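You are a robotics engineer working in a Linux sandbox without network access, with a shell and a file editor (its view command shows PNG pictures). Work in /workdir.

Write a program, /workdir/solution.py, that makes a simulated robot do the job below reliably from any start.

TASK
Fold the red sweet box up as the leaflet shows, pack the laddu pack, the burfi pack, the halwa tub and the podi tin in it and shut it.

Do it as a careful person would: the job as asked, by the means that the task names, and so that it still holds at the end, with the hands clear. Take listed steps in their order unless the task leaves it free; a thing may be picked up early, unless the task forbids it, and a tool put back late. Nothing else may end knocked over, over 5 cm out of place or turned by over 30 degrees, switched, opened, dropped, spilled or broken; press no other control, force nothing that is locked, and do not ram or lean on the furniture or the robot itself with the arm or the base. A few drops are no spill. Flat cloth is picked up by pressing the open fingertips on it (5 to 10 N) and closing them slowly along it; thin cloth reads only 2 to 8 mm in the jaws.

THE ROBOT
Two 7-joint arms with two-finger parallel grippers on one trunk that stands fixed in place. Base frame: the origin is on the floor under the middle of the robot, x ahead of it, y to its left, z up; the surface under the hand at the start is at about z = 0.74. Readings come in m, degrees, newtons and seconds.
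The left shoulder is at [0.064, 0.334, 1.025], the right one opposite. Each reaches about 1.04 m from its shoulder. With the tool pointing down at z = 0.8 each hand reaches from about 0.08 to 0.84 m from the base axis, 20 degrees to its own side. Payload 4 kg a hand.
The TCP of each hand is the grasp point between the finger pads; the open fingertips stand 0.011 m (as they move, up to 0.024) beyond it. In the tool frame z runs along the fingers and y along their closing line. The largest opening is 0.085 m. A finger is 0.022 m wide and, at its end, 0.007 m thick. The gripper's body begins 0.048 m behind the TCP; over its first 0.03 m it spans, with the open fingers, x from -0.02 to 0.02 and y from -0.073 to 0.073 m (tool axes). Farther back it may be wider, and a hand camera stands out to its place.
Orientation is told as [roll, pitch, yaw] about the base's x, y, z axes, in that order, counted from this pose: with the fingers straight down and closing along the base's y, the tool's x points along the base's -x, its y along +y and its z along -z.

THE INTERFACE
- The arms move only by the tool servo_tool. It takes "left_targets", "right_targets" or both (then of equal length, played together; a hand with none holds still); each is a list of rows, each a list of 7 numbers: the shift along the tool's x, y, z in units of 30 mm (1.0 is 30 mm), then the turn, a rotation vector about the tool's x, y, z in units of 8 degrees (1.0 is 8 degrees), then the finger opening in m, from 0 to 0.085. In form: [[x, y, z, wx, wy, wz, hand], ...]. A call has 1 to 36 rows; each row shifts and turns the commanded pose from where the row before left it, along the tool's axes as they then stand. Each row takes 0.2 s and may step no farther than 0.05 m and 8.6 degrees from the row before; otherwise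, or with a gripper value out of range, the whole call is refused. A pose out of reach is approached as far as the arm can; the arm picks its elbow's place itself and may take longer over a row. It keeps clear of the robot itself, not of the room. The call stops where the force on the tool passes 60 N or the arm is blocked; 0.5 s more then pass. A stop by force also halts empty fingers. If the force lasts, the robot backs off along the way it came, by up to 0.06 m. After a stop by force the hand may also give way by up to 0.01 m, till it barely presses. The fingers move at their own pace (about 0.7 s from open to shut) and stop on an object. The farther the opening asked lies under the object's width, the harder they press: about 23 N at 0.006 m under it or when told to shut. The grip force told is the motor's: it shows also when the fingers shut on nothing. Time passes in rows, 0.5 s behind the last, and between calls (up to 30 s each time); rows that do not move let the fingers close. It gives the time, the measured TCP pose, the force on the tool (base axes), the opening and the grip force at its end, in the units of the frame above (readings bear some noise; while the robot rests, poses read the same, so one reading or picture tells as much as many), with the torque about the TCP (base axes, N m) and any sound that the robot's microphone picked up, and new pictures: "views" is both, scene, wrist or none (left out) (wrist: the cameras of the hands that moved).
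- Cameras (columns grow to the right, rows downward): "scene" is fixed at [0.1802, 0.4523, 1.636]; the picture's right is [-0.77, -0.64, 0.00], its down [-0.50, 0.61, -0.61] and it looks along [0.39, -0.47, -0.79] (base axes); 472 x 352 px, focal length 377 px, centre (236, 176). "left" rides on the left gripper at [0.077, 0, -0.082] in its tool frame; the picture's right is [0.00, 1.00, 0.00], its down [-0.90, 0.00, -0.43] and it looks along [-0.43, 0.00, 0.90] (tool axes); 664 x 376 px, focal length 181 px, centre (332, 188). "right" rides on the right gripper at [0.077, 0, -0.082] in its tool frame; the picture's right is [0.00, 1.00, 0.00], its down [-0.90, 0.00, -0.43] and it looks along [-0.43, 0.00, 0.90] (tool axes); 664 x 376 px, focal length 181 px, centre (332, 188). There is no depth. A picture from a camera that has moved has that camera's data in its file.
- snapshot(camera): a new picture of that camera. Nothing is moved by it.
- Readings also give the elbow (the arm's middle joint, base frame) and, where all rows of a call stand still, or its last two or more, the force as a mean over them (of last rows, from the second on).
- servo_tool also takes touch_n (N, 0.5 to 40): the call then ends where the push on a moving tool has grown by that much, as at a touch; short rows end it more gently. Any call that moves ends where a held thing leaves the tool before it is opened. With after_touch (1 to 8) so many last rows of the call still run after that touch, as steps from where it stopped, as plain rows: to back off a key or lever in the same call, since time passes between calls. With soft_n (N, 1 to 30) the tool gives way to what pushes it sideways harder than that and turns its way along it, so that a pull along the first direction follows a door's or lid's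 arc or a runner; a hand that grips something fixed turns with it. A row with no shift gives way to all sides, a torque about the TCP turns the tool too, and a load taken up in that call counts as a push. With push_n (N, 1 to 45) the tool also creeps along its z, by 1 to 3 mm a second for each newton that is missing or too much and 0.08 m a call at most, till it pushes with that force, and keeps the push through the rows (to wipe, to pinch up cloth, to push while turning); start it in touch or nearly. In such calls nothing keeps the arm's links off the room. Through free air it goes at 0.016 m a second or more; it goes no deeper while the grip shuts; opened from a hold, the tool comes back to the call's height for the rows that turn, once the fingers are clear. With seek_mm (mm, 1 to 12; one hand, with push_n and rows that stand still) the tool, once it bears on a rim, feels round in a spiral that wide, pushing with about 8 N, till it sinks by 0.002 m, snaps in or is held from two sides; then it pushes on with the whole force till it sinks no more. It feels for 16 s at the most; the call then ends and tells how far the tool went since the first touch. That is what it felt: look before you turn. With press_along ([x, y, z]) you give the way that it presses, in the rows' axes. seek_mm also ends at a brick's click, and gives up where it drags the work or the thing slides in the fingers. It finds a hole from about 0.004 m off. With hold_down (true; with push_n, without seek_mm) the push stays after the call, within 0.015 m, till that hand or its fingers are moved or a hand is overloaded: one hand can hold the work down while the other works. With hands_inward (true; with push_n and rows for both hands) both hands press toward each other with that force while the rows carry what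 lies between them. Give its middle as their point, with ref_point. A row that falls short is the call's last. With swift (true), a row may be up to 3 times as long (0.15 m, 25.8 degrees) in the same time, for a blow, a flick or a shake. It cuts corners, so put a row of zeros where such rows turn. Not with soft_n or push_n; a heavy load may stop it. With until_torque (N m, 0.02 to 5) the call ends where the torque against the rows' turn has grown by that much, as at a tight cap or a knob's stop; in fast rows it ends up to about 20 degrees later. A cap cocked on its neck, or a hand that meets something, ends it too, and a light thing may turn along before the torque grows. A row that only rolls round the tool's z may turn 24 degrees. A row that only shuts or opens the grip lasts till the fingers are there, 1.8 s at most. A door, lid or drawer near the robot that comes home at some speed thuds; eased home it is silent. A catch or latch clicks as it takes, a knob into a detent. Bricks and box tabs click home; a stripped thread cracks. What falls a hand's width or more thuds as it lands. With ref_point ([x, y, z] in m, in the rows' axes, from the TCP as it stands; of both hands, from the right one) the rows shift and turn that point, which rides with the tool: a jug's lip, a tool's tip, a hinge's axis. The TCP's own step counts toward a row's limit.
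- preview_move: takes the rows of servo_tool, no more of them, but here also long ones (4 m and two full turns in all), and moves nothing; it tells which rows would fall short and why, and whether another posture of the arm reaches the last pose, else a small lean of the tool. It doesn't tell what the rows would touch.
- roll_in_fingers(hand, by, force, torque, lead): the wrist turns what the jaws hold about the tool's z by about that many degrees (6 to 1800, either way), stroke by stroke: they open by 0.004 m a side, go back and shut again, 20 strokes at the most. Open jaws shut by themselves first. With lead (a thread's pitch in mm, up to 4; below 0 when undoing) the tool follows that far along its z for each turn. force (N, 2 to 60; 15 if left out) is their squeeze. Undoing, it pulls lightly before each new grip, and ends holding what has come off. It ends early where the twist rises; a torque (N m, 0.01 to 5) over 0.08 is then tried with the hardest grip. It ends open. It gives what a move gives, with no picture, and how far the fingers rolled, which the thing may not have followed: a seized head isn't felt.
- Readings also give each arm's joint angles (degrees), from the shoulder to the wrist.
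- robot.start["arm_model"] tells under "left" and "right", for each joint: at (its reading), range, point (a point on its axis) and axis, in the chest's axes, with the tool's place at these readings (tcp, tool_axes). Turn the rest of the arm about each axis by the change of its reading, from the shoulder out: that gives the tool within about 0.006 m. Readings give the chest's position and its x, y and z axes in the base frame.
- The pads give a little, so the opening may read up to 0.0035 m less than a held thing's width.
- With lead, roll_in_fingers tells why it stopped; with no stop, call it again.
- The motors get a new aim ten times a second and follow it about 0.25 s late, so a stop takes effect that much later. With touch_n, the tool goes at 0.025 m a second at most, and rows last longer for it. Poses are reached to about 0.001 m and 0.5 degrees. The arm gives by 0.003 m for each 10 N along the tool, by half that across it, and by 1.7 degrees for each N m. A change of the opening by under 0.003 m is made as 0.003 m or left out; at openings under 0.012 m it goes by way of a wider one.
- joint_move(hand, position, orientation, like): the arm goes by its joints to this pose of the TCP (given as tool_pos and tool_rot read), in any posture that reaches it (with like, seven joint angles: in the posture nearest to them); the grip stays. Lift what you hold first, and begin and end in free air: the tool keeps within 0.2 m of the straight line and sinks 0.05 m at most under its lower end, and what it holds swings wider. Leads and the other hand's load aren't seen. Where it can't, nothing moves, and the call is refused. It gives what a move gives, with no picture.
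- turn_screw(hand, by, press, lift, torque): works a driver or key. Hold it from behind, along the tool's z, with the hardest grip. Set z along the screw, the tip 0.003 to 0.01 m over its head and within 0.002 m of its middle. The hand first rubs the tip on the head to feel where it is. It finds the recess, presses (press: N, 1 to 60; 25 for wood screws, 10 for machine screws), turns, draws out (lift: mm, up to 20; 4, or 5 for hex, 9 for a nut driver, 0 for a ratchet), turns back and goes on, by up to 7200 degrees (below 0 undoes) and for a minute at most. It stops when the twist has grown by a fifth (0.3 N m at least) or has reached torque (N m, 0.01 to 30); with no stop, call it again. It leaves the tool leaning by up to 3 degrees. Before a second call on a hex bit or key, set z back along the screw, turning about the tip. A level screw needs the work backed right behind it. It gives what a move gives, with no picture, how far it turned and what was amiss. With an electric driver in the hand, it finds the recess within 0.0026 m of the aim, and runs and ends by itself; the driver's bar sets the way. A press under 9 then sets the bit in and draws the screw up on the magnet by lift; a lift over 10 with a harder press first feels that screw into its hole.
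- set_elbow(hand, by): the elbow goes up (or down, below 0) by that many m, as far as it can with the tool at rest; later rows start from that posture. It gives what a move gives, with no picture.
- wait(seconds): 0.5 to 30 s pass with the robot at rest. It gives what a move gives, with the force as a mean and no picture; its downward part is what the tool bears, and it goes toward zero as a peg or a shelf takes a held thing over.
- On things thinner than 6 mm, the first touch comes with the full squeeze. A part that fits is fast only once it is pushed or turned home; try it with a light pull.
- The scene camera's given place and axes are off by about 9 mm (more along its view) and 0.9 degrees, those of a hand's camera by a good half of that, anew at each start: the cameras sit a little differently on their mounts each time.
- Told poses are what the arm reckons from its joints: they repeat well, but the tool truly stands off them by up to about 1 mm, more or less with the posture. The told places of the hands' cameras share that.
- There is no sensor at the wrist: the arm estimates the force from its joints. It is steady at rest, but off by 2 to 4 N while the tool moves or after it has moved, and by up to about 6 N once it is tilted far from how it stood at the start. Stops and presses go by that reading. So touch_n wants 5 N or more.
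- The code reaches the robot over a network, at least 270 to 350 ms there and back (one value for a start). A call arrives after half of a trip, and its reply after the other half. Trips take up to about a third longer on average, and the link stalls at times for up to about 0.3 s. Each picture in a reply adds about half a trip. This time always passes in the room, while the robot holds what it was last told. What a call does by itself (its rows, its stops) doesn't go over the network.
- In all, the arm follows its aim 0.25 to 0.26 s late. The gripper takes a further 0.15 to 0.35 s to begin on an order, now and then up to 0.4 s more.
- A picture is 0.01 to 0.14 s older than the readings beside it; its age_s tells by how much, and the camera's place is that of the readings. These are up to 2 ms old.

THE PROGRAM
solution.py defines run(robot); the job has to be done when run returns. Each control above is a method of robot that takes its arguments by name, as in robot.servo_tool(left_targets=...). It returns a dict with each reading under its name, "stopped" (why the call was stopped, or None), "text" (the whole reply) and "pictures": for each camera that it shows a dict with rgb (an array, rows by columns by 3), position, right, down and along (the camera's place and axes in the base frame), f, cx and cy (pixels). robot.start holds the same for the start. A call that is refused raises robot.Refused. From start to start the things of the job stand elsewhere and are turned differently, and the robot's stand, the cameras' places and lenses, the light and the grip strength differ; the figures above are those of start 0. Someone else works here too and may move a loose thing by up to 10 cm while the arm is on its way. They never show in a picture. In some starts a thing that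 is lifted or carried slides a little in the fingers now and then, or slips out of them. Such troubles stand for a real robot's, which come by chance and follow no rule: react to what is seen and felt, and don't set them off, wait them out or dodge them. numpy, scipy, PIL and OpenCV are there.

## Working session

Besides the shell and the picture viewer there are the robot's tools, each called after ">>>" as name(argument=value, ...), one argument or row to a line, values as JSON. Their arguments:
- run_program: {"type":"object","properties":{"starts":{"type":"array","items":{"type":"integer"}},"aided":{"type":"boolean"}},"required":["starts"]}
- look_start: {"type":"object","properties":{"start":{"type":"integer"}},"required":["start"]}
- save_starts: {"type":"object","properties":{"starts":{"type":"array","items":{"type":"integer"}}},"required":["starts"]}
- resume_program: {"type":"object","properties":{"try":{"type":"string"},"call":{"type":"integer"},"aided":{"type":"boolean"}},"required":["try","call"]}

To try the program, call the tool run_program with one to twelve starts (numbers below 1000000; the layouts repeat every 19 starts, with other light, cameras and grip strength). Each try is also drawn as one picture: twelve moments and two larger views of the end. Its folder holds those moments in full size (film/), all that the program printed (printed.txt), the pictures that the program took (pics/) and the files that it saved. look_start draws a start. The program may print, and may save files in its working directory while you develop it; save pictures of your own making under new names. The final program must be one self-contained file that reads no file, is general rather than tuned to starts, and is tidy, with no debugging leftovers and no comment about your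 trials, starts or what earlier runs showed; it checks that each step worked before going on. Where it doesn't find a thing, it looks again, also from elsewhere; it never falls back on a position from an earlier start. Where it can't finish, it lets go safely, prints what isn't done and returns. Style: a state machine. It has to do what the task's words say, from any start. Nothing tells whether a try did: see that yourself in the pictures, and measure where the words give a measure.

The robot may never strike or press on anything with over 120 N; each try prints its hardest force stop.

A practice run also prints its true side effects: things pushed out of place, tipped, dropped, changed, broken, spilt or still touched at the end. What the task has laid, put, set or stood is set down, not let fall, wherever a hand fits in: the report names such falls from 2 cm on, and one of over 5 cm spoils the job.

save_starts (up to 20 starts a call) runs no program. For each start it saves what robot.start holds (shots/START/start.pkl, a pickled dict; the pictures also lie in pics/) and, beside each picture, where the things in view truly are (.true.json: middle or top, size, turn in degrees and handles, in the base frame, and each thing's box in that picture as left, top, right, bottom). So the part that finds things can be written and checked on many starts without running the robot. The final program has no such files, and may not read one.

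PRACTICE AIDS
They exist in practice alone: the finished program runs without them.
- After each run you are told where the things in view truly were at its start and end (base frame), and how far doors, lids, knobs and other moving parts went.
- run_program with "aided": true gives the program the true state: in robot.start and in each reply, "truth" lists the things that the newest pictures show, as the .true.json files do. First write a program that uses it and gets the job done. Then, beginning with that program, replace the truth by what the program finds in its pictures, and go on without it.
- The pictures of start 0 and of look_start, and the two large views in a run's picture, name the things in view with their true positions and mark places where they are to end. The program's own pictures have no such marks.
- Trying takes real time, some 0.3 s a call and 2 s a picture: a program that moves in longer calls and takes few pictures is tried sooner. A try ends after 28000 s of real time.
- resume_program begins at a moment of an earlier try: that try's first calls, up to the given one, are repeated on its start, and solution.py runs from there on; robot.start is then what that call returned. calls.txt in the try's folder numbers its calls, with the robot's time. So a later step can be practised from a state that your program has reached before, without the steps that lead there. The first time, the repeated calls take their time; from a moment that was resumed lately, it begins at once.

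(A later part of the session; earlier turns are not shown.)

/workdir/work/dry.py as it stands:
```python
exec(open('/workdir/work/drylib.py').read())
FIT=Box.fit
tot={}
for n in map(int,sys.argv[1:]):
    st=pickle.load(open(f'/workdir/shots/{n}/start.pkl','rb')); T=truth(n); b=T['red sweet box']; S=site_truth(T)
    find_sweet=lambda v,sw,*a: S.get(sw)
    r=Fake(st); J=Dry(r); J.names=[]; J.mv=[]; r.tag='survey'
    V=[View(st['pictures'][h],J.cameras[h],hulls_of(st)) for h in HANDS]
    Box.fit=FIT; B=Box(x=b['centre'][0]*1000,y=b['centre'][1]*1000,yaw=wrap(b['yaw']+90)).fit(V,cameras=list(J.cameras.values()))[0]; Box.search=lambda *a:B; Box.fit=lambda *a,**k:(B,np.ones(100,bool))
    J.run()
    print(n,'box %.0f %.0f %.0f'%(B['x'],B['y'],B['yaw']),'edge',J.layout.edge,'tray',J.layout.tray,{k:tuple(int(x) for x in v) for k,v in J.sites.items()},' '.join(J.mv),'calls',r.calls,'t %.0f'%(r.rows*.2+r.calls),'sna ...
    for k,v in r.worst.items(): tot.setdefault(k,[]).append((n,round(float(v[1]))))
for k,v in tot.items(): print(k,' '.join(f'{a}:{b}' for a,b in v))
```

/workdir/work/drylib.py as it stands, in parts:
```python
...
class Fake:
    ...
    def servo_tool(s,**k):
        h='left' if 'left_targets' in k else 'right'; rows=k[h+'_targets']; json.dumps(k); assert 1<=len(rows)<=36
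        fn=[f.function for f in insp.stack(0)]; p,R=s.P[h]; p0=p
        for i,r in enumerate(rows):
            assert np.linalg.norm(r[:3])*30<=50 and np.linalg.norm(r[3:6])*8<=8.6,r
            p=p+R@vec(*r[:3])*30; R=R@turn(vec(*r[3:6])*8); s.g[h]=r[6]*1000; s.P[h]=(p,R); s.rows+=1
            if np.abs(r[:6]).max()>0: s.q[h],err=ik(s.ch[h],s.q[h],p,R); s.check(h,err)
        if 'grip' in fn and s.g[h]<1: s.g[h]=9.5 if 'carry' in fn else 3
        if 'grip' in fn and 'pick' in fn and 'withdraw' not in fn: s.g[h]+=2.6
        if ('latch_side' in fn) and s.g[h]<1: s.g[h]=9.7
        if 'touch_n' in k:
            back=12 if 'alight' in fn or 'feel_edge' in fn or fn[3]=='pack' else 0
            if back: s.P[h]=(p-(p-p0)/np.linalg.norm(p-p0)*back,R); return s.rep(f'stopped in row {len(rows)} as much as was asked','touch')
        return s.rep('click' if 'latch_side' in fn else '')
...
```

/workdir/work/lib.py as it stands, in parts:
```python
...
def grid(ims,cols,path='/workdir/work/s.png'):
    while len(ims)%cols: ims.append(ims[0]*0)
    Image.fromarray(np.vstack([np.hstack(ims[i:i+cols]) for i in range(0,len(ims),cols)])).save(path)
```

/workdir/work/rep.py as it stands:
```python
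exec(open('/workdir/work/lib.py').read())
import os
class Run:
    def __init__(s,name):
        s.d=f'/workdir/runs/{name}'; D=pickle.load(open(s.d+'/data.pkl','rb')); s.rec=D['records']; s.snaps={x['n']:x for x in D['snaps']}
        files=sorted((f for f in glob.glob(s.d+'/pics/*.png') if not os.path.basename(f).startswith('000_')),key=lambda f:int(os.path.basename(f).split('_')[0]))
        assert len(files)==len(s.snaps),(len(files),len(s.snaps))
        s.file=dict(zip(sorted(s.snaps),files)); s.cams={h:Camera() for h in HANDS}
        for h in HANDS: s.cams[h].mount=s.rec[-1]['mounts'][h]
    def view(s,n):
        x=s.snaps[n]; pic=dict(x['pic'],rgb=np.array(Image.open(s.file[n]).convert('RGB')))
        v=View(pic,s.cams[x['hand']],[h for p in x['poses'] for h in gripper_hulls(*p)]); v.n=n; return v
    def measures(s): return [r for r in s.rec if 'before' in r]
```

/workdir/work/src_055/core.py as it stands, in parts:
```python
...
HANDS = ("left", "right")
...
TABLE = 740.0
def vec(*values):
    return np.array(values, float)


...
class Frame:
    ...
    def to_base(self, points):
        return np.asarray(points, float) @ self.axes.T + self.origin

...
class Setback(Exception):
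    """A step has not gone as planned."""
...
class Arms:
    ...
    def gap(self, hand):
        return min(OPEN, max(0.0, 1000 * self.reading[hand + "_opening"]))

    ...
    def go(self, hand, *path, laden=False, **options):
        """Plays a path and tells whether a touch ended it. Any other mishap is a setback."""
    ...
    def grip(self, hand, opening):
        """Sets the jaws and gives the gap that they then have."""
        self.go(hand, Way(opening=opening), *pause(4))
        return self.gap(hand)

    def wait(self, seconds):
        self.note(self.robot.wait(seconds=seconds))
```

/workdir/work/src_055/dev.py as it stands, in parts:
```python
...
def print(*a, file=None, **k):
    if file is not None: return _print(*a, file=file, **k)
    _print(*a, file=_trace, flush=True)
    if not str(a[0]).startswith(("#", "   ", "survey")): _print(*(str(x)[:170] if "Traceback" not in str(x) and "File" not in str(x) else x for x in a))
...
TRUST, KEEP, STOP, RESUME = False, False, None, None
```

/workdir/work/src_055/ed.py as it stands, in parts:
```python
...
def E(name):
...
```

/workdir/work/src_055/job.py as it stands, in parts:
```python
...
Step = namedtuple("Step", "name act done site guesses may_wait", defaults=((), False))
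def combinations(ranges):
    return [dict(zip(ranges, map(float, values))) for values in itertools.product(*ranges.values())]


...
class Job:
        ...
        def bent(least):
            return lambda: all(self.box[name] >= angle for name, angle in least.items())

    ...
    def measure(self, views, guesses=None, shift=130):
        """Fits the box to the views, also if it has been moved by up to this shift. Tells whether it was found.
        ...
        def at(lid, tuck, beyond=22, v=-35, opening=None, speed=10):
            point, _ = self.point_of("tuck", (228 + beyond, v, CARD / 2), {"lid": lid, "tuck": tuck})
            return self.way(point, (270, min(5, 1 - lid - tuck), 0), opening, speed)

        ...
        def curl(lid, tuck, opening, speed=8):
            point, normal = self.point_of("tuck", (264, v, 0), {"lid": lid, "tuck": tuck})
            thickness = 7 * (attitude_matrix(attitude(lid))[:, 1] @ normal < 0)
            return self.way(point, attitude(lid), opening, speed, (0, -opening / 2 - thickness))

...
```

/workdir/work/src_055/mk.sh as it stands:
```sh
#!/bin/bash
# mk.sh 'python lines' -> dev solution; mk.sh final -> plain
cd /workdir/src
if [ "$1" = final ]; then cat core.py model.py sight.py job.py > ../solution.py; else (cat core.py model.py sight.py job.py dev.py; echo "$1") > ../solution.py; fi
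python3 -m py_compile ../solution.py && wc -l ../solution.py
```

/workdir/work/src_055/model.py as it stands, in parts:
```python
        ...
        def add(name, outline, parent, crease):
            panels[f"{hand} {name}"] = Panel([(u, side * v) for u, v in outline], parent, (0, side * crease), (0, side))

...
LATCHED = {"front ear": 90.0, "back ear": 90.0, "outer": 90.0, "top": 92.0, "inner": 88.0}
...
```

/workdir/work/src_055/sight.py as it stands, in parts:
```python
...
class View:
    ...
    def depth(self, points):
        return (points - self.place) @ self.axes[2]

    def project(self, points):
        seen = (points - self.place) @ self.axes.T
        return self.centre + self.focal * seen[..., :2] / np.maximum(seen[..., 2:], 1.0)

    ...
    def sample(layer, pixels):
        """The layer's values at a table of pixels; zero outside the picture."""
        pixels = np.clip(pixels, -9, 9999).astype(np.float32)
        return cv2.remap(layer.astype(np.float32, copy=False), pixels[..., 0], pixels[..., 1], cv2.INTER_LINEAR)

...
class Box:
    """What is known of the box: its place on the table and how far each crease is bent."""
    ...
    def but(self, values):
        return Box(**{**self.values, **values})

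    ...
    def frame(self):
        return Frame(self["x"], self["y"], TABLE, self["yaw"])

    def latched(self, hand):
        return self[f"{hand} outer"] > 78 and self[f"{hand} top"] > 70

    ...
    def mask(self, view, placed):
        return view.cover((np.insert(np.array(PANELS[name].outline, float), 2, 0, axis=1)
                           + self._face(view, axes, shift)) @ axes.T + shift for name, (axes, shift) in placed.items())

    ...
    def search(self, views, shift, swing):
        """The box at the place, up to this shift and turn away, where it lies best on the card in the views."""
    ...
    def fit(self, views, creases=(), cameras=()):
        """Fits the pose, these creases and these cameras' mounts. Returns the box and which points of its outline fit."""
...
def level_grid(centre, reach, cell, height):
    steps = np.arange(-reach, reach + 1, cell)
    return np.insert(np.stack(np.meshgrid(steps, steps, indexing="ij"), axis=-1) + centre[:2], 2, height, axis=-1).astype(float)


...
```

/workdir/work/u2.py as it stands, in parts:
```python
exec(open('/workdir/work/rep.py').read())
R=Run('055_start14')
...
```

View /workdir/work/s.png

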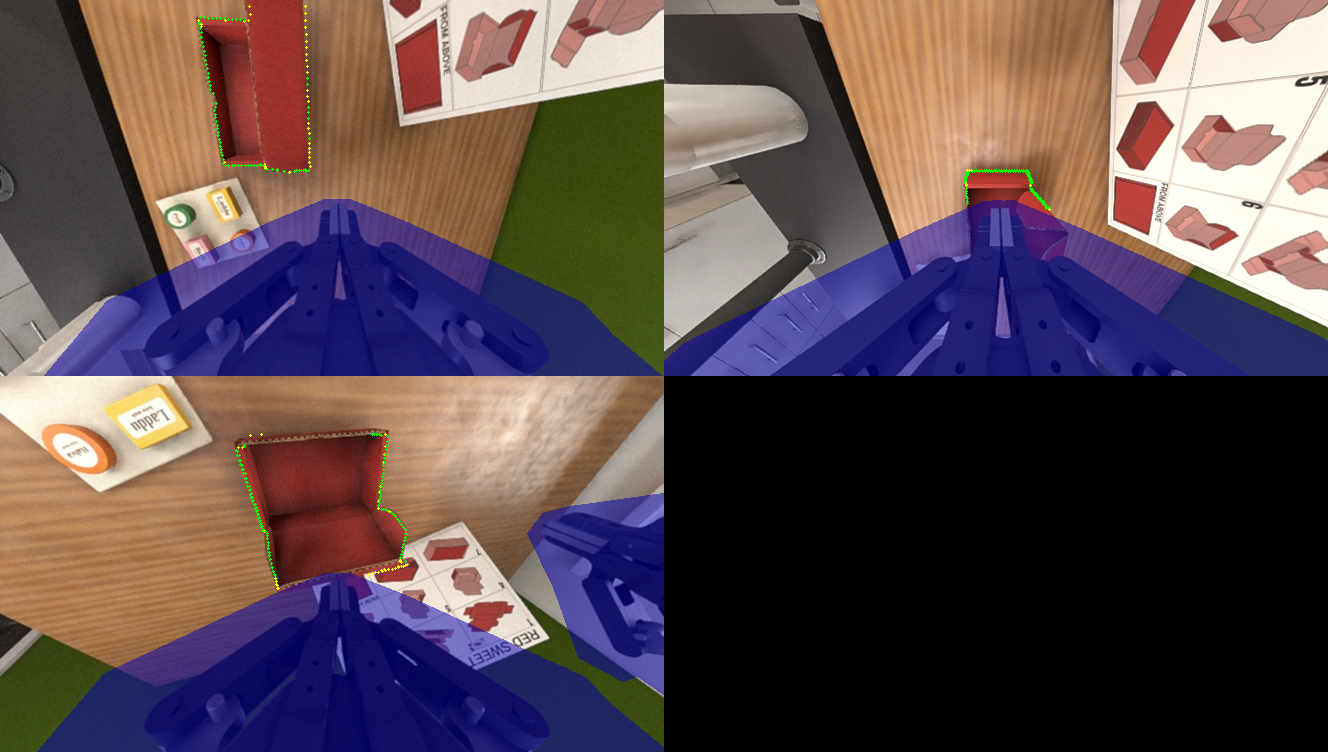

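```bash
cd /workdir/work; cat > u3.py <<'E'
exec(open('/workdir/work/rep.py').read())
ims=[]
for n in (34,14,20,27,6,37,5,13,12,16,22,29):
    R=Run(f'055_start{n}'); r=R.rec[0]; V=[R.view(k) for k in r['views']]
    st=[x for x in R.rec if 'layout' in x][0]; L=st['layout']; b=Box(**r['after'])
    cells=level_grid(vec(450,0),600,5,TABLE); acc=np.zeros(cells.shape[:2]+(3,)); cnt=np.zeros(cells.shape[:2])
    for v in V:
        p=v.project(cells); w=v.sample(v.clear,p)*(v.depth(cells)>100); cnt+=w
        acc+=np.dstack([v.sample(v.rgb[...,c],p) for c in range(3)])*w[...,None]
    im=(acc/np.maximum(cnt,1e-3)[...,None]).astype(np.uint8)
    ij=((L['behind'][:,:2]-cells[0,0,:2])/5).round().astype(int); im[ij[:,0],ij[:,1],2]=200
    im=np.ascontiguousarray(im[::-1,::-1]); cv2.putText(im,str(n),(5,230),0,0.6,(255,255,0)); ims.append(cv2.resize(im,None,fx=1.4,fy=1.4))
    B=L['behind']; print(n,L['edge'],[int(B[(y<B[:,1])&(B[:,1]<y+50),0].min(initial=850)) for y in range(200,600,50)])
grid(ims,4)
E
python3 u3.py
```

```text
34 190.0 [665, 670, 850, 800, 495, 495, 495, 495]
14 190.0 [665, 650, 640, 625, 610, 600, 605, 495]
20 240.0 [705, 705, 700, 695, 695, 715, 545, 545]
27 290.0 [740, 725, 725, 790, 790, 845, 850, 850]
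6 290.0 [760, 760, 760, 840, 840, 850, 850, 850]
37 190.0 [660, 660, 660, 660, 660, 495, 495, 495]
5 340.0 [815, 815, 810, 805, 800, 795, 800, 850]
13 340.0 [795, 790, 785, 785, 805, 850, 850, 850]
12 240.0 [710, 710, 715, 720, 725, 770, 830, 850]
16 340.0 [815, 850, 850, 850, 850, 850, 850, 850]
22 240.0 [720, 730, 740, 755, 795, 850, 850, 850]
29 190.0 [655, 645, 635, 625, 625, 655, 700, 745]
```

View /workdir/work/s.png

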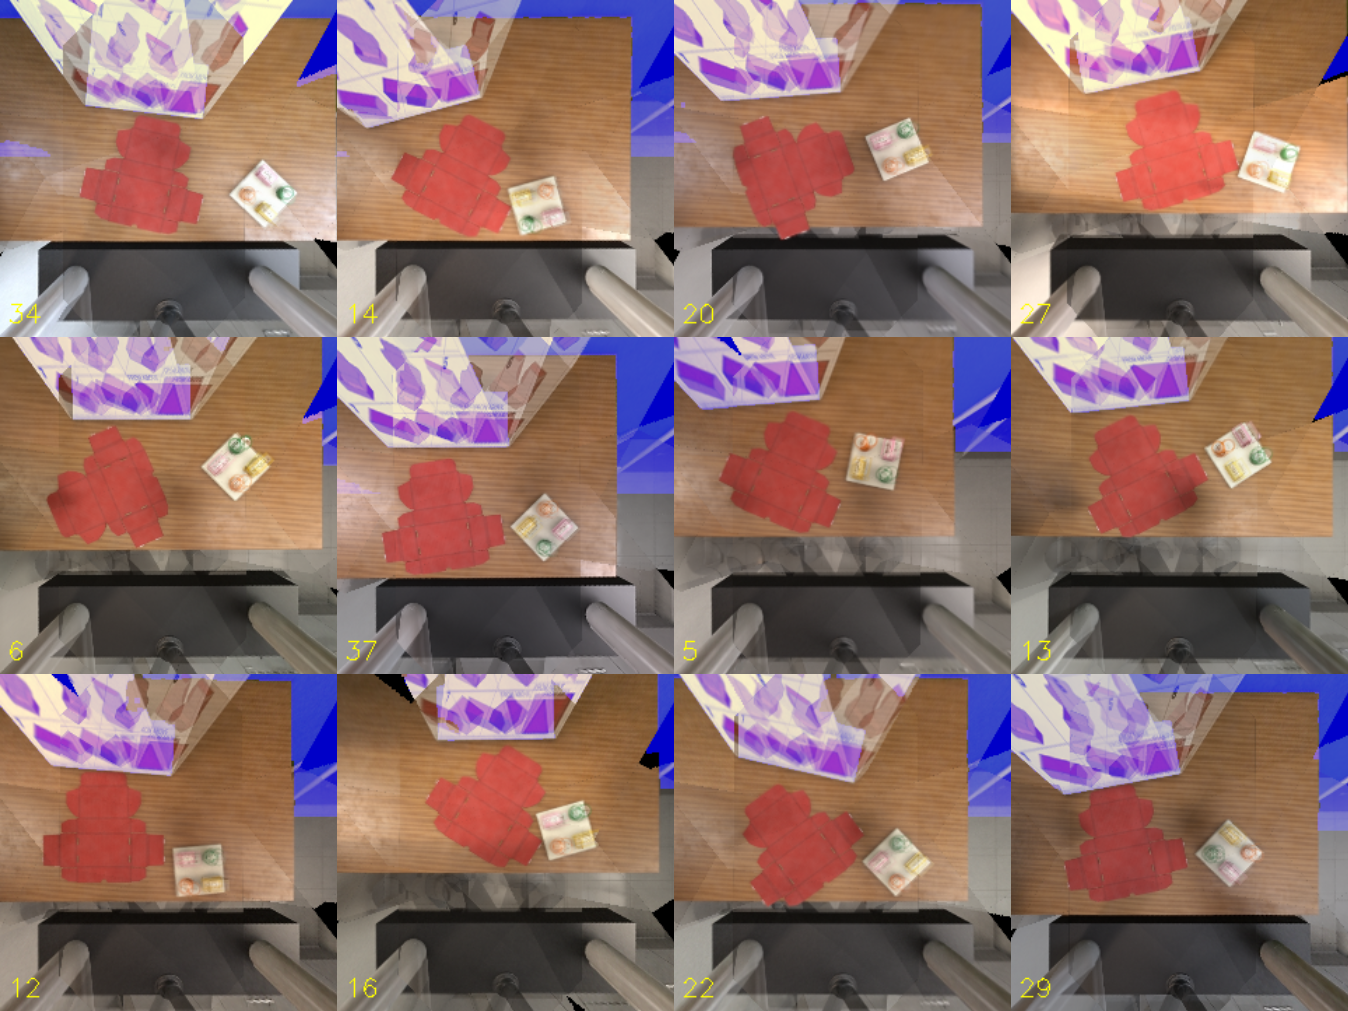

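```bash
cd /workdir/src; cat ed.py; python3 - <<'E'
from ed import *
with E('sight.py') as r:
    r('''class Layout:
''','''def largest_part(mask):
    _, parts, stats, _ = cv2.connectedComponentsWithStats(mask.astype(np.uint8), connectivity=4)
    return parts == 1 + stats[1:, cv2.CC_STAT_AREA].argmax()


class Layout:
''')
    r('''        free = cv2.morphologyEx(cv2.morphologyEx(free, cv2.MORPH_OPEN, np.ones((3, 3))), cv2.MORPH_CLOSE, np.ones((3, 3)))
        _, parts, stats, _ = cv2.connectedComponentsWithStats(free, connectivity=4)
        free = parts == 1 + stats[1:, cv2.CC_STAT_AREA].argmax()
''','''        for operation in (cv2.MORPH_OPEN, cv2.MORPH_CLOSE):
            free = cv2.morphologyEx(free, operation, np.ones((3, 3)))
        free = largest_part(free)
''')
    r('''        blocked = self.cells[~free & (self.cells[..., 0] > self.edge + 300)]
''','''        blocked = self.cells[largest_part(~free & (self.cells[..., 0] > self.edge + 380))]
''')
with E('job.py') as r:
    r('''        before = self.box
        if not self.measure(self.views()) or np.linalg.norm(self.box.frame.to_base(Y * 100) - before.frame.to_base(Y * 100)) > 8:
''','''        """Where its outline fits poorly, the box is taken to lie at the place that suits the pictures best."""
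        before, views = self.box, self.views()
        now = self.box if self.measure(views) else before.search(views, 130, 40).fit(views)[0]
        if np.linalg.norm(now.frame.to_base(Y * 100) - before.frame.to_base(Y * 100)) > 8:
''')
    r('''            Step("fold the tuck flap", self.fold_tuck, bent({"tuck": 25}), "near", combinations({"tuck": range(-6, 120, 8)})),
''','''            Step("fold the tuck flap", self.fold_tuck, bent({"tuck": 50}), "near"),
''')
    r('''        if not 1.5 < self.arms.grip("left", 0) < 7:
            raise Setback("the tuck flap is not between the fingers")
''','''        self.arms.grip("left", 0)
        self.check_flap_held("left")

    def check_flap_held(self, hand):
        if not 1.5 < self.arms.gap(hand) < 7:
            raise Setback("the tuck flap is not between the fingers")
''')
    r('''        if not 1.5 < arms.grip(hand, 0) < 7:
            raise Setback("the tuck flap is not between the fingers")
''','''        arms.grip(hand, 0)
        self.check_flap_held(hand)
''')
    r('''        arms.wait(6)
        arms.go(hand, at(-30, 92)''','''        arms.wait(6)
        self.check_flap_held(hand)
        self.box = self.box.but({"tuck": TUCK_AT_REST})
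        arms.go(hand, at(-30, 92)''')
with E('model.py') as r:
    r('''

def placements(''','''TUCK_AT_REST = 66.0


def placements(''')
    r('''"inner": 88.0}
''','''"inner": 88.0}
''')
with E('sight.py') as r:
    r('''        """The angles of the creases that the latched side walls keep."""
        angles = {f"{hand} {part}": angle for hand in HANDS if self.latched(hand) for part, angle in LATCHED.items()}
''','''        """The angles that are not fitted: those that the latched side walls keep, and the bent tuck flap's, which hardly shows."""
        angles = {f"{hand} {part}": angle for hand in HANDS if self.latched(hand) for part, angle in LATCHED.items()}
        if self["tuck"] > 50:
            angles["tuck"] = TUCK_AT_REST if self["lid"] < 75 else 89.0
''')
with E('job.py') as r:
    r('''            Step("shut the lid", self.shut, bent({"lid": 83}), "near",
                 combinations({"lid": (-14, 0, 15, 30, 45, 60, 70, 80, 91), "tuck": (65, 77, 89, 105)})),
''','''            Step("shut the lid", self.shut, bent({"lid": 83}), "near",
                 combinations({"lid": (-14, 0, 15, 30, 45, 60, 70, 80, 91), "tuck": (TUCK_AT_REST, 89)})),
''')
E
grep -n -B3 -A4 "TUCK_AT_REST = " model.py
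```

```text
"""usage: from ed import *; with E('job.py') as r: r(old,new)"""
import contextlib
@contextlib.contextmanager
def E(name):
    p='/workdir/src/'+name; s=[open(p).read()]
    def rep(a,b,upto=None):
        assert s[0].count(a)==1,(a,s[0].count(a))
        if upto: i=s[0].index(a); j=s[0].index(upto,i); s[0]=s[0][:i]+b+s[0][j:]
        else: s[0]=s[0].replace(a,b)
    yield rep
    open(p,'w').write(s[0])
35-
36-PANELS = _panels()
37-LATCHED = {"front ear": 90.0, "back ear": 90.0, "outer": 90.0, "top": 92.0, "inner": 88.0}
38:TUCK_AT_REST = 66.0
39-
40-
41-def placements(angles):
42-    """For each panel the rotation and shift that take a point of the flat blank to its folded place."""
```

```bash
cd /workdir; for s in 20 37 6 34; do echo == $s; grep -E " r .*latch_side" runs/055_start$s/log.txt | cut -c1-130 | sed 's/<fold_side//' ; done
```

```text
== 20
441 1046 r latch_side [ 41.3 -79.7  48.2] g37.1 F [0 1 3]  
447 1078 r latch_side [ 41.4 -81.2  41.5] g33.9 F [0 1 2]  
448 1083 r latch_side [ 40.  -91.4  24. ] g15.1 F [-1  4 -1]  
452 1091 r press<latch_side [ 42.7 -93.4  20.4] g9.3 F [-8 -6 40]  
453 1093 r latch_side [ 40.6 -91.9  15.8] g12.5 F [ -9 -10  47]  
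454 1095 r latch_side [ 41.5 -90.7  15.4] g9.6 F [-3 -2 31]  
455 1098 r press<latch_side [ 44.4 -87.2  15.5] g9.6 F [ 1  0 40]  
456 1099 r latch_side [ 44.5 -84.9  15.2] g12.8 F [-3 -1 51]  
457 1102 r latch_side [ 44.5 -86.4  14.8] g9.6 F [ 1  1 42]  
458 1104 r press<latch_side [ 45.1 -85.8  15.4] g9.6 F [-3  1 34]  
459 1106 r latch_side [ 45.1 -84.4  14.9] g12.8 F [-2  0 52]  
460 1108 r latch_side [ 45.3 -85.9  15.3] g9.6 F [ 2  3 42]  
461 1110 r press<latch_side [ 45.5 -86.1  15.5] g9.3 F [-1  2 40]  
462 1112 r latch_side [ 45.3 -84.5  14.9] g12.5 F [-1 -2 53]  
463 1114 r latch_side [ 45.4 -85.1  15.1] g9.6 F [-2  4 40]  
464 1117 r press<latch_side [ 45.1 -86.8  15. ] g9.3 F [ 1  0 40]  
465 1119 r latch_side [ 45.2 -85.2  14.8] g12.8 F [-3 -1 54]  
466 1121 r latch_side [ 44.9 -85.5  14.8] g10.4 F [10  4 39]  
467 1123 r press<latch_side [ 45.3 -84.7  15.3] g9.6 F [-3  2 37]  
468 1125 r latch_side [ 45.4 -83.2  14.8] g12.8 F [-2  0 53]  
469 1127 r latch_side [ 45.5 -84.5  13.3] g9.6 F [ 3  2 40]  heard: click, click
470 1130 r press<latch_side [ 46.2 -84.2  13.6] g9.6 F [ 1  3 40]  
471 1132 r latch_side [ 45.7 -84.1  12.8] g12.8 F [-1  0 51]  
472 1134 r latch_side [ 45.8 -88.4  14.1] g26.7 F [ 1  0 36]  
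== 37
260 714 r latch_side [ 42.5 -79.6  47.8] g37.2 F [0 4 7]  
265 736 r latch_side [ 42.  -81.1  40.3] g34.3 F [0 5 5]  
266 742 r latch_side [ 40.7 -92.6  23.1] g13.3 F [0 6 2]  
270 750 r press<latch_side [ 43.1 -94.1  18.9] g9.2 F [-5 -4 39]  
271 752 r latch_side [ 41.4 -92.   15.4] g12.8 F [-8 -8 47]  
272 754 r latch_side [ 42.4 -92.   15.7] g10.4 F [-6 -2 31]  
273 756 r press<latch_side [ 42.7 -90.9  15.9] g9.5 F [-5 -2 40]  
274 758 r latch_side [ 42.2 -89.8  15. ] g12.4 F [-7 -6 51]  
275 760 r latch_side [ 42.8 -89.9  13.4] g9.5 F [-4 -1 35]  heard: click, click
276 763 r press<latch_side [ 44.  -87.5  13.8] g9.5 F [-2  1 38]  
277 765 r latch_side [ 44.1 -85.1  12.8] g12.8 F [-2  2 50]  
278 767 r latch_side [ 44.2 -87.4  14.1] g26.0 F [ 1  5 32]  
== 6
308 861 r latch_side [ 41.4 -79.   49.7] g37.7 F [-4  0  7]  
315 881 r latch_side [ 42.2 -80.8  42.2] g33.7 F [-2  1  2]  
316 886 r latch_side [ 40.9 -92.   23.7] g9.2 F [-3  4 -5]  
320 894 r press<latch_side [ 43.4 -94.2  19.4] g9.2 F [-11  -6  39]  
321 896 r latch_side [ 42.  -92.1  15.7] g13.6 F [-11  -7  48]  
322 898 r latch_side [ 42.1 -92.9  15.5] g10.9 F [-7 -4 29]  
323 902 r latch_side [ 43.6 -92.2  15.2] g9.2 F [ 1  0 23]  
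324 904 r press<latch_side [ 43.9 -90.9  14.6] g9.5 F [-3 -2 42]  
325 906 r latch_side [ 44.  -88.8  12.5] g12.9 F [-6 -4 51]  heard: click, click
326 908 r latch_side [ 44.4 -89.6  13.3] g26.9 F [-1 -1 29]  
== 34
305 756 r latch_side [ 42.  -80.2  48.1] g37.2 F [-2  1  3]  
311 775 r latch_side [ 41.4 -81.4  40.3] g34.1 F [-1  1  0]  
312 780 r latch_side [ 42.2 -94.7  24. ] g9.2 F [-3  1 -8]  
316 788 r press<latch_side [ 43.2 -93.2  19.7] g9.2 F [-9 -4 39]  
317 790 r latch_side [ 41.3 -91.   12.4] g12.3 F [-8 -3 43]  heard: click, click
318 792 r latch_side [ 41.8 -90.7  13.8] g26.4 F [-6 -1 21]  
```

```bash
cd /workdir/src; python3 - <<'E'
from ed import *
with E('job.py') as r:
    r('''        for _ in range(8):
            if not 7 < arms.gap(hand) < 30:''','''        for cycle in range(9):
            if not 7 < arms.gap(hand) < 30:''')
    r('''            if arms.gap(hand) > 10.8:
''','''            if arms.gap(hand) > 10.8 or cycle % 3 == 2:
''')
    r('''curl(rest, min(55, self.box["tuck"] - 10), 60.0, 20)''','''curl(rest, TUCK_AT_REST - 11, 60.0, 20)''')
with E('dev.py') as r:
    r('''    inspecting = False
''','''    def fault(s, name):
        if FAULTS and name in FAULTS[int(s.robot.start["pictures"]["scene"]["rgb"].sum()) % len(FAULTS)] and name not in s.faults:
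            s.faults.add(name); raise Setback("FAULT " + name)

    def latch_side(s, hand):
        s.fault("latch " + hand); super().latch_side(hand)

    def shut(s):
        go, n = s.arms.go, [0]
        def spy(hand, *path, **k):
            if k.get("touch_n") == 12 and len(path) > 3:
                try: s.fault("shut early")
                except Setback: raise
                try: s.fault("shut late")
                except Setback: go(hand, *path[:4], **k); raise
            return go(hand, *path, **k)
        s.arms.go = spy
        try: super().shut()
        finally: del s.arms.go

    inspecting = False
''')
    r('''s.task = "survey"
''','''s.task = "survey"; s.faults = set()
''')
    r('''TRUST, KEEP, STOP, RESUME = False, False, None, None''','''TRUST, KEEP, STOP, RESUME, FAULTS = False, False, None, None, None''')
E
./mk.sh 'FAULTS=[("latch right","shut early"),("latch left","shut late")]'; cd ../work; sed -i "s/if 'grip' in fn and s.g\[h\]<1: s.g\[h\]=9.5 if 'carry' in fn else 3/if 'grip' in fn and s.g[h]<1: s.g[h]=9.5 if 'carry' in fn else 3\n        if 'fold_tuck' in fn and s.g[h]<1: s.g[h]=3/" drylib.py; python3 dry.py 14 15 | head -5; python3 - <<'E'
import pickle
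st=pickle.load(open('/workdir/shots/3/start.pkl','rb')); print(st['pictures'].keys())
E
```

```text
1644 ../solution.py
The box is folded, packed and shut.
14 box 361 197 -27 edge 255.0 tray -8.137690171656402 {'first': (363, 246), 'back': (363, 246), 'open': (460, 246), 'far': (525, 121), 'near': (440, 121)} s94 r27 s46 s97 calls 476 t 1100 snaps 112
The box is folded, packed and shut.
15 box 354 95 -13 edge 190.0 tray -213.53346606203624 {'first': (325, 245), 'back': (325, 245), 'open': (460, 120), 'far': (495, 90), 'near': (440, 90)} s153 r13 s178 calls 464 t 1081 snaps 108
('move the box', 'stand_back', 'l.ey') 14:481
dict_keys(['scene', 'right', 'left'])
```

>>> run_program(
  starts=[38,39,40,41,42,45,47,49,55,53],
  aided=true,
)

```text
start 38: the program ran to its end; ended at 1911 s after 778 calls; force stops 0; side effects: none; picture: runs/056_start38/film.png
truly, at the start (base frame, m): red sweet box middle [0.419, 0.054, 0.741], turned -104.0 degrees; laddu pack middle [0.425, -0.362, 0.758], turned 170.0 degrees; red sweet box inside top [0.422, 0.053, 0.743], turned -104.0 degrees; burfi pack middle [0.358, -0.259, 0.758], turned 170.0 degrees; halwa tub middle [0.339, -0.347, 0.758], turned 170.0 degrees; podi tin middle [0.444, -0.274, 0.758], turned 170.0 degrees; red sweet box back wall middle [0.503, 0.032, 0.741], turned to -0.0 degrees (shut 90.0, open 0.0); red sweet box right back ear middle [0.471, -0.085, 0.741], turned to 0.0 degrees (shut 90.0, open 0.0); red sweet box right outer wall middle [0.387, -0.068, 0.741], turned to -0.0 degrees (shut 90.0, open 0.0); red sweet box front wall middle [0.335, 0.075, 0.741], turned to 0.0 degrees (shut 90.0, open 0.0); red sweet box lid middle [0.585, 0.011, 0.741], turned to -0.0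 degrees (shut 90.0, open 0.0); red sweet box left back ear middle [0.531, 0.15, 0.741], turned to 0.0 degrees (shut 90.0, open 0.0); red sweet box left outer wall middle [0.45, 0.176, 0.741], turned to -0.0 degrees (shut 90.0, open 0.0); red sweet box right wall top middle [0.38, -0.098, 0.741], turned to 0.0 degrees (shut 90.0, open 0.0); red sweet box right lid wing middle [0.559, -0.093, 0.741], turned to 0.0 degrees (shut 90.0, open 0.0); red sweet box left wall top middle [0.458, 0.206, 0.741], turned to 0.0 degrees (shut 90.0, open 0.0)
truly, at the end (base frame, m): red sweet box middle [0.473, 0.126, 0.742], turned -101.0 degrees; laddu pack middle [0.425, -0.362, 0.758], turned 170.0 degrees; red sweet box inside top [0.477, 0.125, 0.743], turned -101.0 degrees; burfi pack middle [0.358, -0.259, 0.758], turned 170.0 degrees; halwa tub middle [0.339, -0.347, 0.758], turned 170.0 degrees; podi tin middle [0.444, -0.274, 0.758], turned 170.0 degrees; red sweet box right inner wall middle [0.45, 0.006, 0.821], turned to -71.9 degrees (shut 90.0, open 0.0); red sweet box right wall top middle [0.453, 0.024, 0.799], turned to 34.8 degrees (shut 90.0, open 0.0); red sweet box left front ear middle [0.426, 0.241, 0.776], turned to 70.2 degrees (shut 90.0, open 0.0); red sweet box right outer wall middle [0.454, 0.026, 0.769], turned to 82.4 degrees (shut 90.0, open 0.0); red sweet box right back ear middle [0.527, 0.021, 0.776], turned to 95.2 degrees (shut 90.0, open 0.0); red sweet box right front ear middle [0.388, 0.048, 0.777], turned to 95.6 degrees (shut 90.0, open 0.0); red sweet box left back ear middle [0.565, 0.212, 0.775], turned to 72.6 degrees (shut 90.0, open 0.0); red sweet box left wall top middle [0.504, 0.279, 0.742], turned to -0.1 degrees (shut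 90.0, open 0.0); red sweet box back wall middle [0.556, 0.109, 0.753], turned to 23.7 degrees (shut 90.0, open 0.0); red sweet box left inner wall middle [0.51, 0.309, 0.743], turned to 0.1 degrees (shut 90.0, open 0.0)
truly, parts that move: red sweet box back wall turns from 90 (shut) to 0 (open) degrees: -0 at the start, -0.1 to 140.5 on the way, 23.7 at the end; red sweet box right back ear turns from 90 (shut) to 0 (open) degrees: 0 at the start, -1 to 157.1 on the way, 95.2 at the end; red sweet box right outer wall turns from 90 (shut) to 0 (open) degrees: -0 at the start, -0 to 139.7 on the way, 82.4 at the end; red sweet box front wall turns from 90 (shut) to 0 (open) degrees: 0 at the start, 0 to 138.3 on the way, 30.2 at the end; red sweet box lid turns from 90 (shut) to 0 (open) degrees: -0 at the start, -47.5 to 78.3 on the way, 1.8 at the end; red sweet box left back ear turns from 90 (shut) to 0 (open) degrees: 0 at the start, -12.2 to 147.9 on the way, 72.6 at the end; red sweet box left outer wall turns from 90 (shut) to 0 (open) degrees: -0 at the start, -0 to 5.2 on the way, 0.8 at the end; red sweet box right wall top turns from 90 (shut) to 0 (open) degrees: 0 at the start, -4.7 to 68.3 on the way, 34.8 at the end
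Setback in 'roll the right wall over and latch it': FAULT latch right.
Setback in 'roll the right wall over and latch it': the doubled wall is not between the fingers.
Setback in 'roll the right wall over and latch it': the doubled wall is not between the fingers.
Setback in 'roll the right wall over and latch it': the doubled wall is not between the fingers.
Setback in 'roll the right wall over and latch it': the doubled wall is not between the fingers.
Setback in 'roll the right wall over and latch it': the doubled wall is not between the fingers.
Giving up: could not roll the right wall over and latch it. Not done: roll the right wall over and latch it, roll the left wall over and latch it, fold the right wing in,
wall 1696 s, calls 778

start 39: the program ran to its end; ended at 1876 s after 702 calls; force stops 1, the hardest at 68 N; side effects: none; picture: runs/056_start39/film.png
truly, at the start (base frame, m): red sweet box middle [0.418, 0.241, 0.741], turned -160.0 degrees; laddu pack middle [0.491, -0.247, 0.758], turned 113.0 degrees; red sweet box inside top [0.419, 0.237, 0.743], turned -160.0 degrees; burfi pack middle [0.542, -0.135, 0.758], turned 113.0 degrees; halwa tub middle [0.458, -0.167, 0.758], turned 113.0 degrees; podi tin middle [0.575, -0.215, 0.758], turned 113.0 degrees; draining board middle [0.517, -0.191, 0.744], turned 113.0 degrees; red sweet box left back ear middle [0.561, 0.203, 0.741], turned to 0.0 degrees (shut 90.0, open 0.0); red sweet box back wall middle [0.448, 0.16, 0.741], turned to -0.0 degrees (shut 90.0, open 0.0); red sweet box left outer wall middle [0.536, 0.285, 0.741], turned to -0.0 degrees (shut 90.0, open 0.0); red sweet box left wall top middle [0.565, 0.295, 0.741], turned to 0.0 degrees (shut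 90.0, open 0.0); red sweet box left lid wing middle [0.578, 0.116, 0.741], turned to 0.0 degrees (shut 90.0, open 0.0); red sweet box left inner wall middle [0.594, 0.306, 0.741], turned to 0.0 degrees (shut 90.0, open 0.0); red sweet box lid middle [0.477, 0.08, 0.741], turned to -0.0 degrees (shut 90.0, open 0.0); red sweet box left front ear middle [0.502, 0.363, 0.741], turned to -0.0 degrees (shut 90.0, open 0.0); red sweet box front wall middle [0.388, 0.322, 0.741], turned to 0.0 degrees (shut 90.0, open 0.0)
truly, at the end (base frame, m): red sweet box inside top [0.442, 0.09, 0.743], turned -90.0 degrees; red sweet box lid middle [0.439, 0.09, 0.794], turned to 91.5 degrees (shut 90.0, open 0.0); red sweet box right wall top middle [0.438, -0.005, 0.797], turned to 84.3 degrees (shut 90.0, open 0.0); red sweet box left wall top middle [0.438, 0.185, 0.796], turned to 92.6 degrees (shut 90.0, open 0.0); red sweet box right lid wing middle [0.438, 0.002, 0.774], turned to 89.1 degrees (shut 90.0, open 0.0); red sweet box right inner wall middle [0.438, -0.002, 0.77], turned to 94.9 degrees (shut 90.0, open 0.0); red sweet box back wall middle [0.497, 0.09, 0.769], turned to 90.8 degrees (shut 90.0, open 0.0); red sweet box right outer wall middle [0.438, -0.009, 0.769], turned to 89.5 degrees (shut 90.0, open 0.0); red sweet box left lid wing middle [0.438, 0.177, 0.774], turned to 89.6 degrees (shut 90.0, open 0.0); red sweet box left outer wall middle [0.438, 0.188, 0.769], turned to 89.5 degrees (shut 90.0, open 0.0); red sweet box left inner wall middle [0.438, 0.181, 0.769], turned to 86.6 degrees (shut 90.0, open 0.0); red sweet box front wall middle [0.379, 0.09, 0.769], turned to 89.4 degrees (shut 90.0, open 0.0); red sweet box tuck flap middle [0.382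, 0.09, 0.768], turned to 88.0 degrees (shut 90.0, open 0.0); draining board middle [0.517, -0.191, 0.744], turned 113.0 degrees; sweet box leaflet middle [0.801, 0.223, 0.873], turned -86.0 degrees
truly, parts that move: red sweet box left back ear turns from 90 (shut) to 0 (open) degrees: 0 at the start, -12.4 to 148.6 on the way, 89.5 at the end; red sweet box back wall turns from 90 (shut) to 0 (open) degrees: -0 at the start, -0 to 140.6 on the way, 90.8 at the end; red sweet box left outer wall turns from 90 (shut) to 0 (open) degrees: -0 at the start, -0 to 90.4 on the way, 89.5 at the end; red sweet box left wall top turns from 90 (shut) to 0 (open) degrees: 0 at the start, -16.8 to 103.4 on the way, 92.6 at the end; red sweet box left lid wing turns from 90 (shut) to 0 (open) degrees: 0 at the start, -1.6 to 151.4 on the way, 89.6 at the end; red sweet box left inner wall turns from 90 (shut) to 0 (open) degrees: 0 at the start, -77.4 to 120.6 on the way, 86.6 at the end; red sweet box lid turns from 90 (shut) to 0 (open) degrees: -0 at the start, -48.1 to 91.5 on the way, 91.5 at the end; red sweet box left front ear turns from 90 (shut) to 0 (open) degrees: -0 at the start, -5.8 to 149.4 on the way, 89.5 at the end
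Setback in 'roll the left wall over and latch it': FAULT latch left.
Setback in 'roll the left wall over and latch it': the left hand was stopped: stopped in row 6 (left hand): the force on the tool passed its limit at 68 N (the readings a
Setback in 'roll the left wall over and latch it': the doubled wall is not between the fingers.
Setback in 'roll the left wall over and latch it': the doubled wall is not between the fingers.
Setback in 'shut the lid': FAULT shut late.
The box is folded, packed and shut.
wall 1919 s, calls 702

start 40: the program ran to its end; ended at 1324 s after 501 calls; force stops 1, the hardest at 66 N; side effects: none; picture: runs/056_start40/film.png
truly, at the start (base frame, m): red sweet box middle [0.377, 0.075, 0.741], turned -94.0 degrees; laddu pack middle [0.416, -0.222, 0.758], turned -52.0 degrees; red sweet box inside top [0.381, 0.075, 0.743], turned -94.0 degrees; burfi pack middle [0.397, -0.343, 0.758], turned -52.0 degrees; halwa tub middle [0.47, -0.29, 0.758], turned -52.0 degrees; podi tin middle [0.343, -0.275, 0.758], turned -52.0 degrees; draining board middle [0.407, -0.283, 0.744], turned -52.0 degrees; red sweet box right outer wall middle [0.369, -0.05, 0.741], turned to -0.0 degrees (shut 90.0, open 0.0); red sweet box right wall top middle [0.367, -0.081, 0.741], turned to 0.0 degrees (shut 90.0, open 0.0); red sweet box right back ear middle [0.454, -0.051, 0.741], turned to 0.0 degrees (shut 90.0, open 0.0); red sweet box right front ear middle [0.284, -0.04, 0.741], turned to -0.0 degrees (shut 90.0, open 0.0); red sweet box back wall middle [0.463, 0.07, 0.741], turned to -0.0 degrees (shut 90.0, open 0.0); red sweet box right inner wall middle [0.365, -0.111, 0.741], turned to 0.0 degrees (shut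 90.0, open 0.0); red sweet box front wall middle [0.291, 0.081, 0.741], turned to 0.0 degrees (shut 90.0, open 0.0); red sweet box right lid wing middle [0.543, -0.042, 0.741], turned to 0.0 degrees (shut 90.0, open 0.0); red sweet box lid middle [0.548, 0.065, 0.741], turned to -0.0 degrees (shut 90.0, open 0.0)
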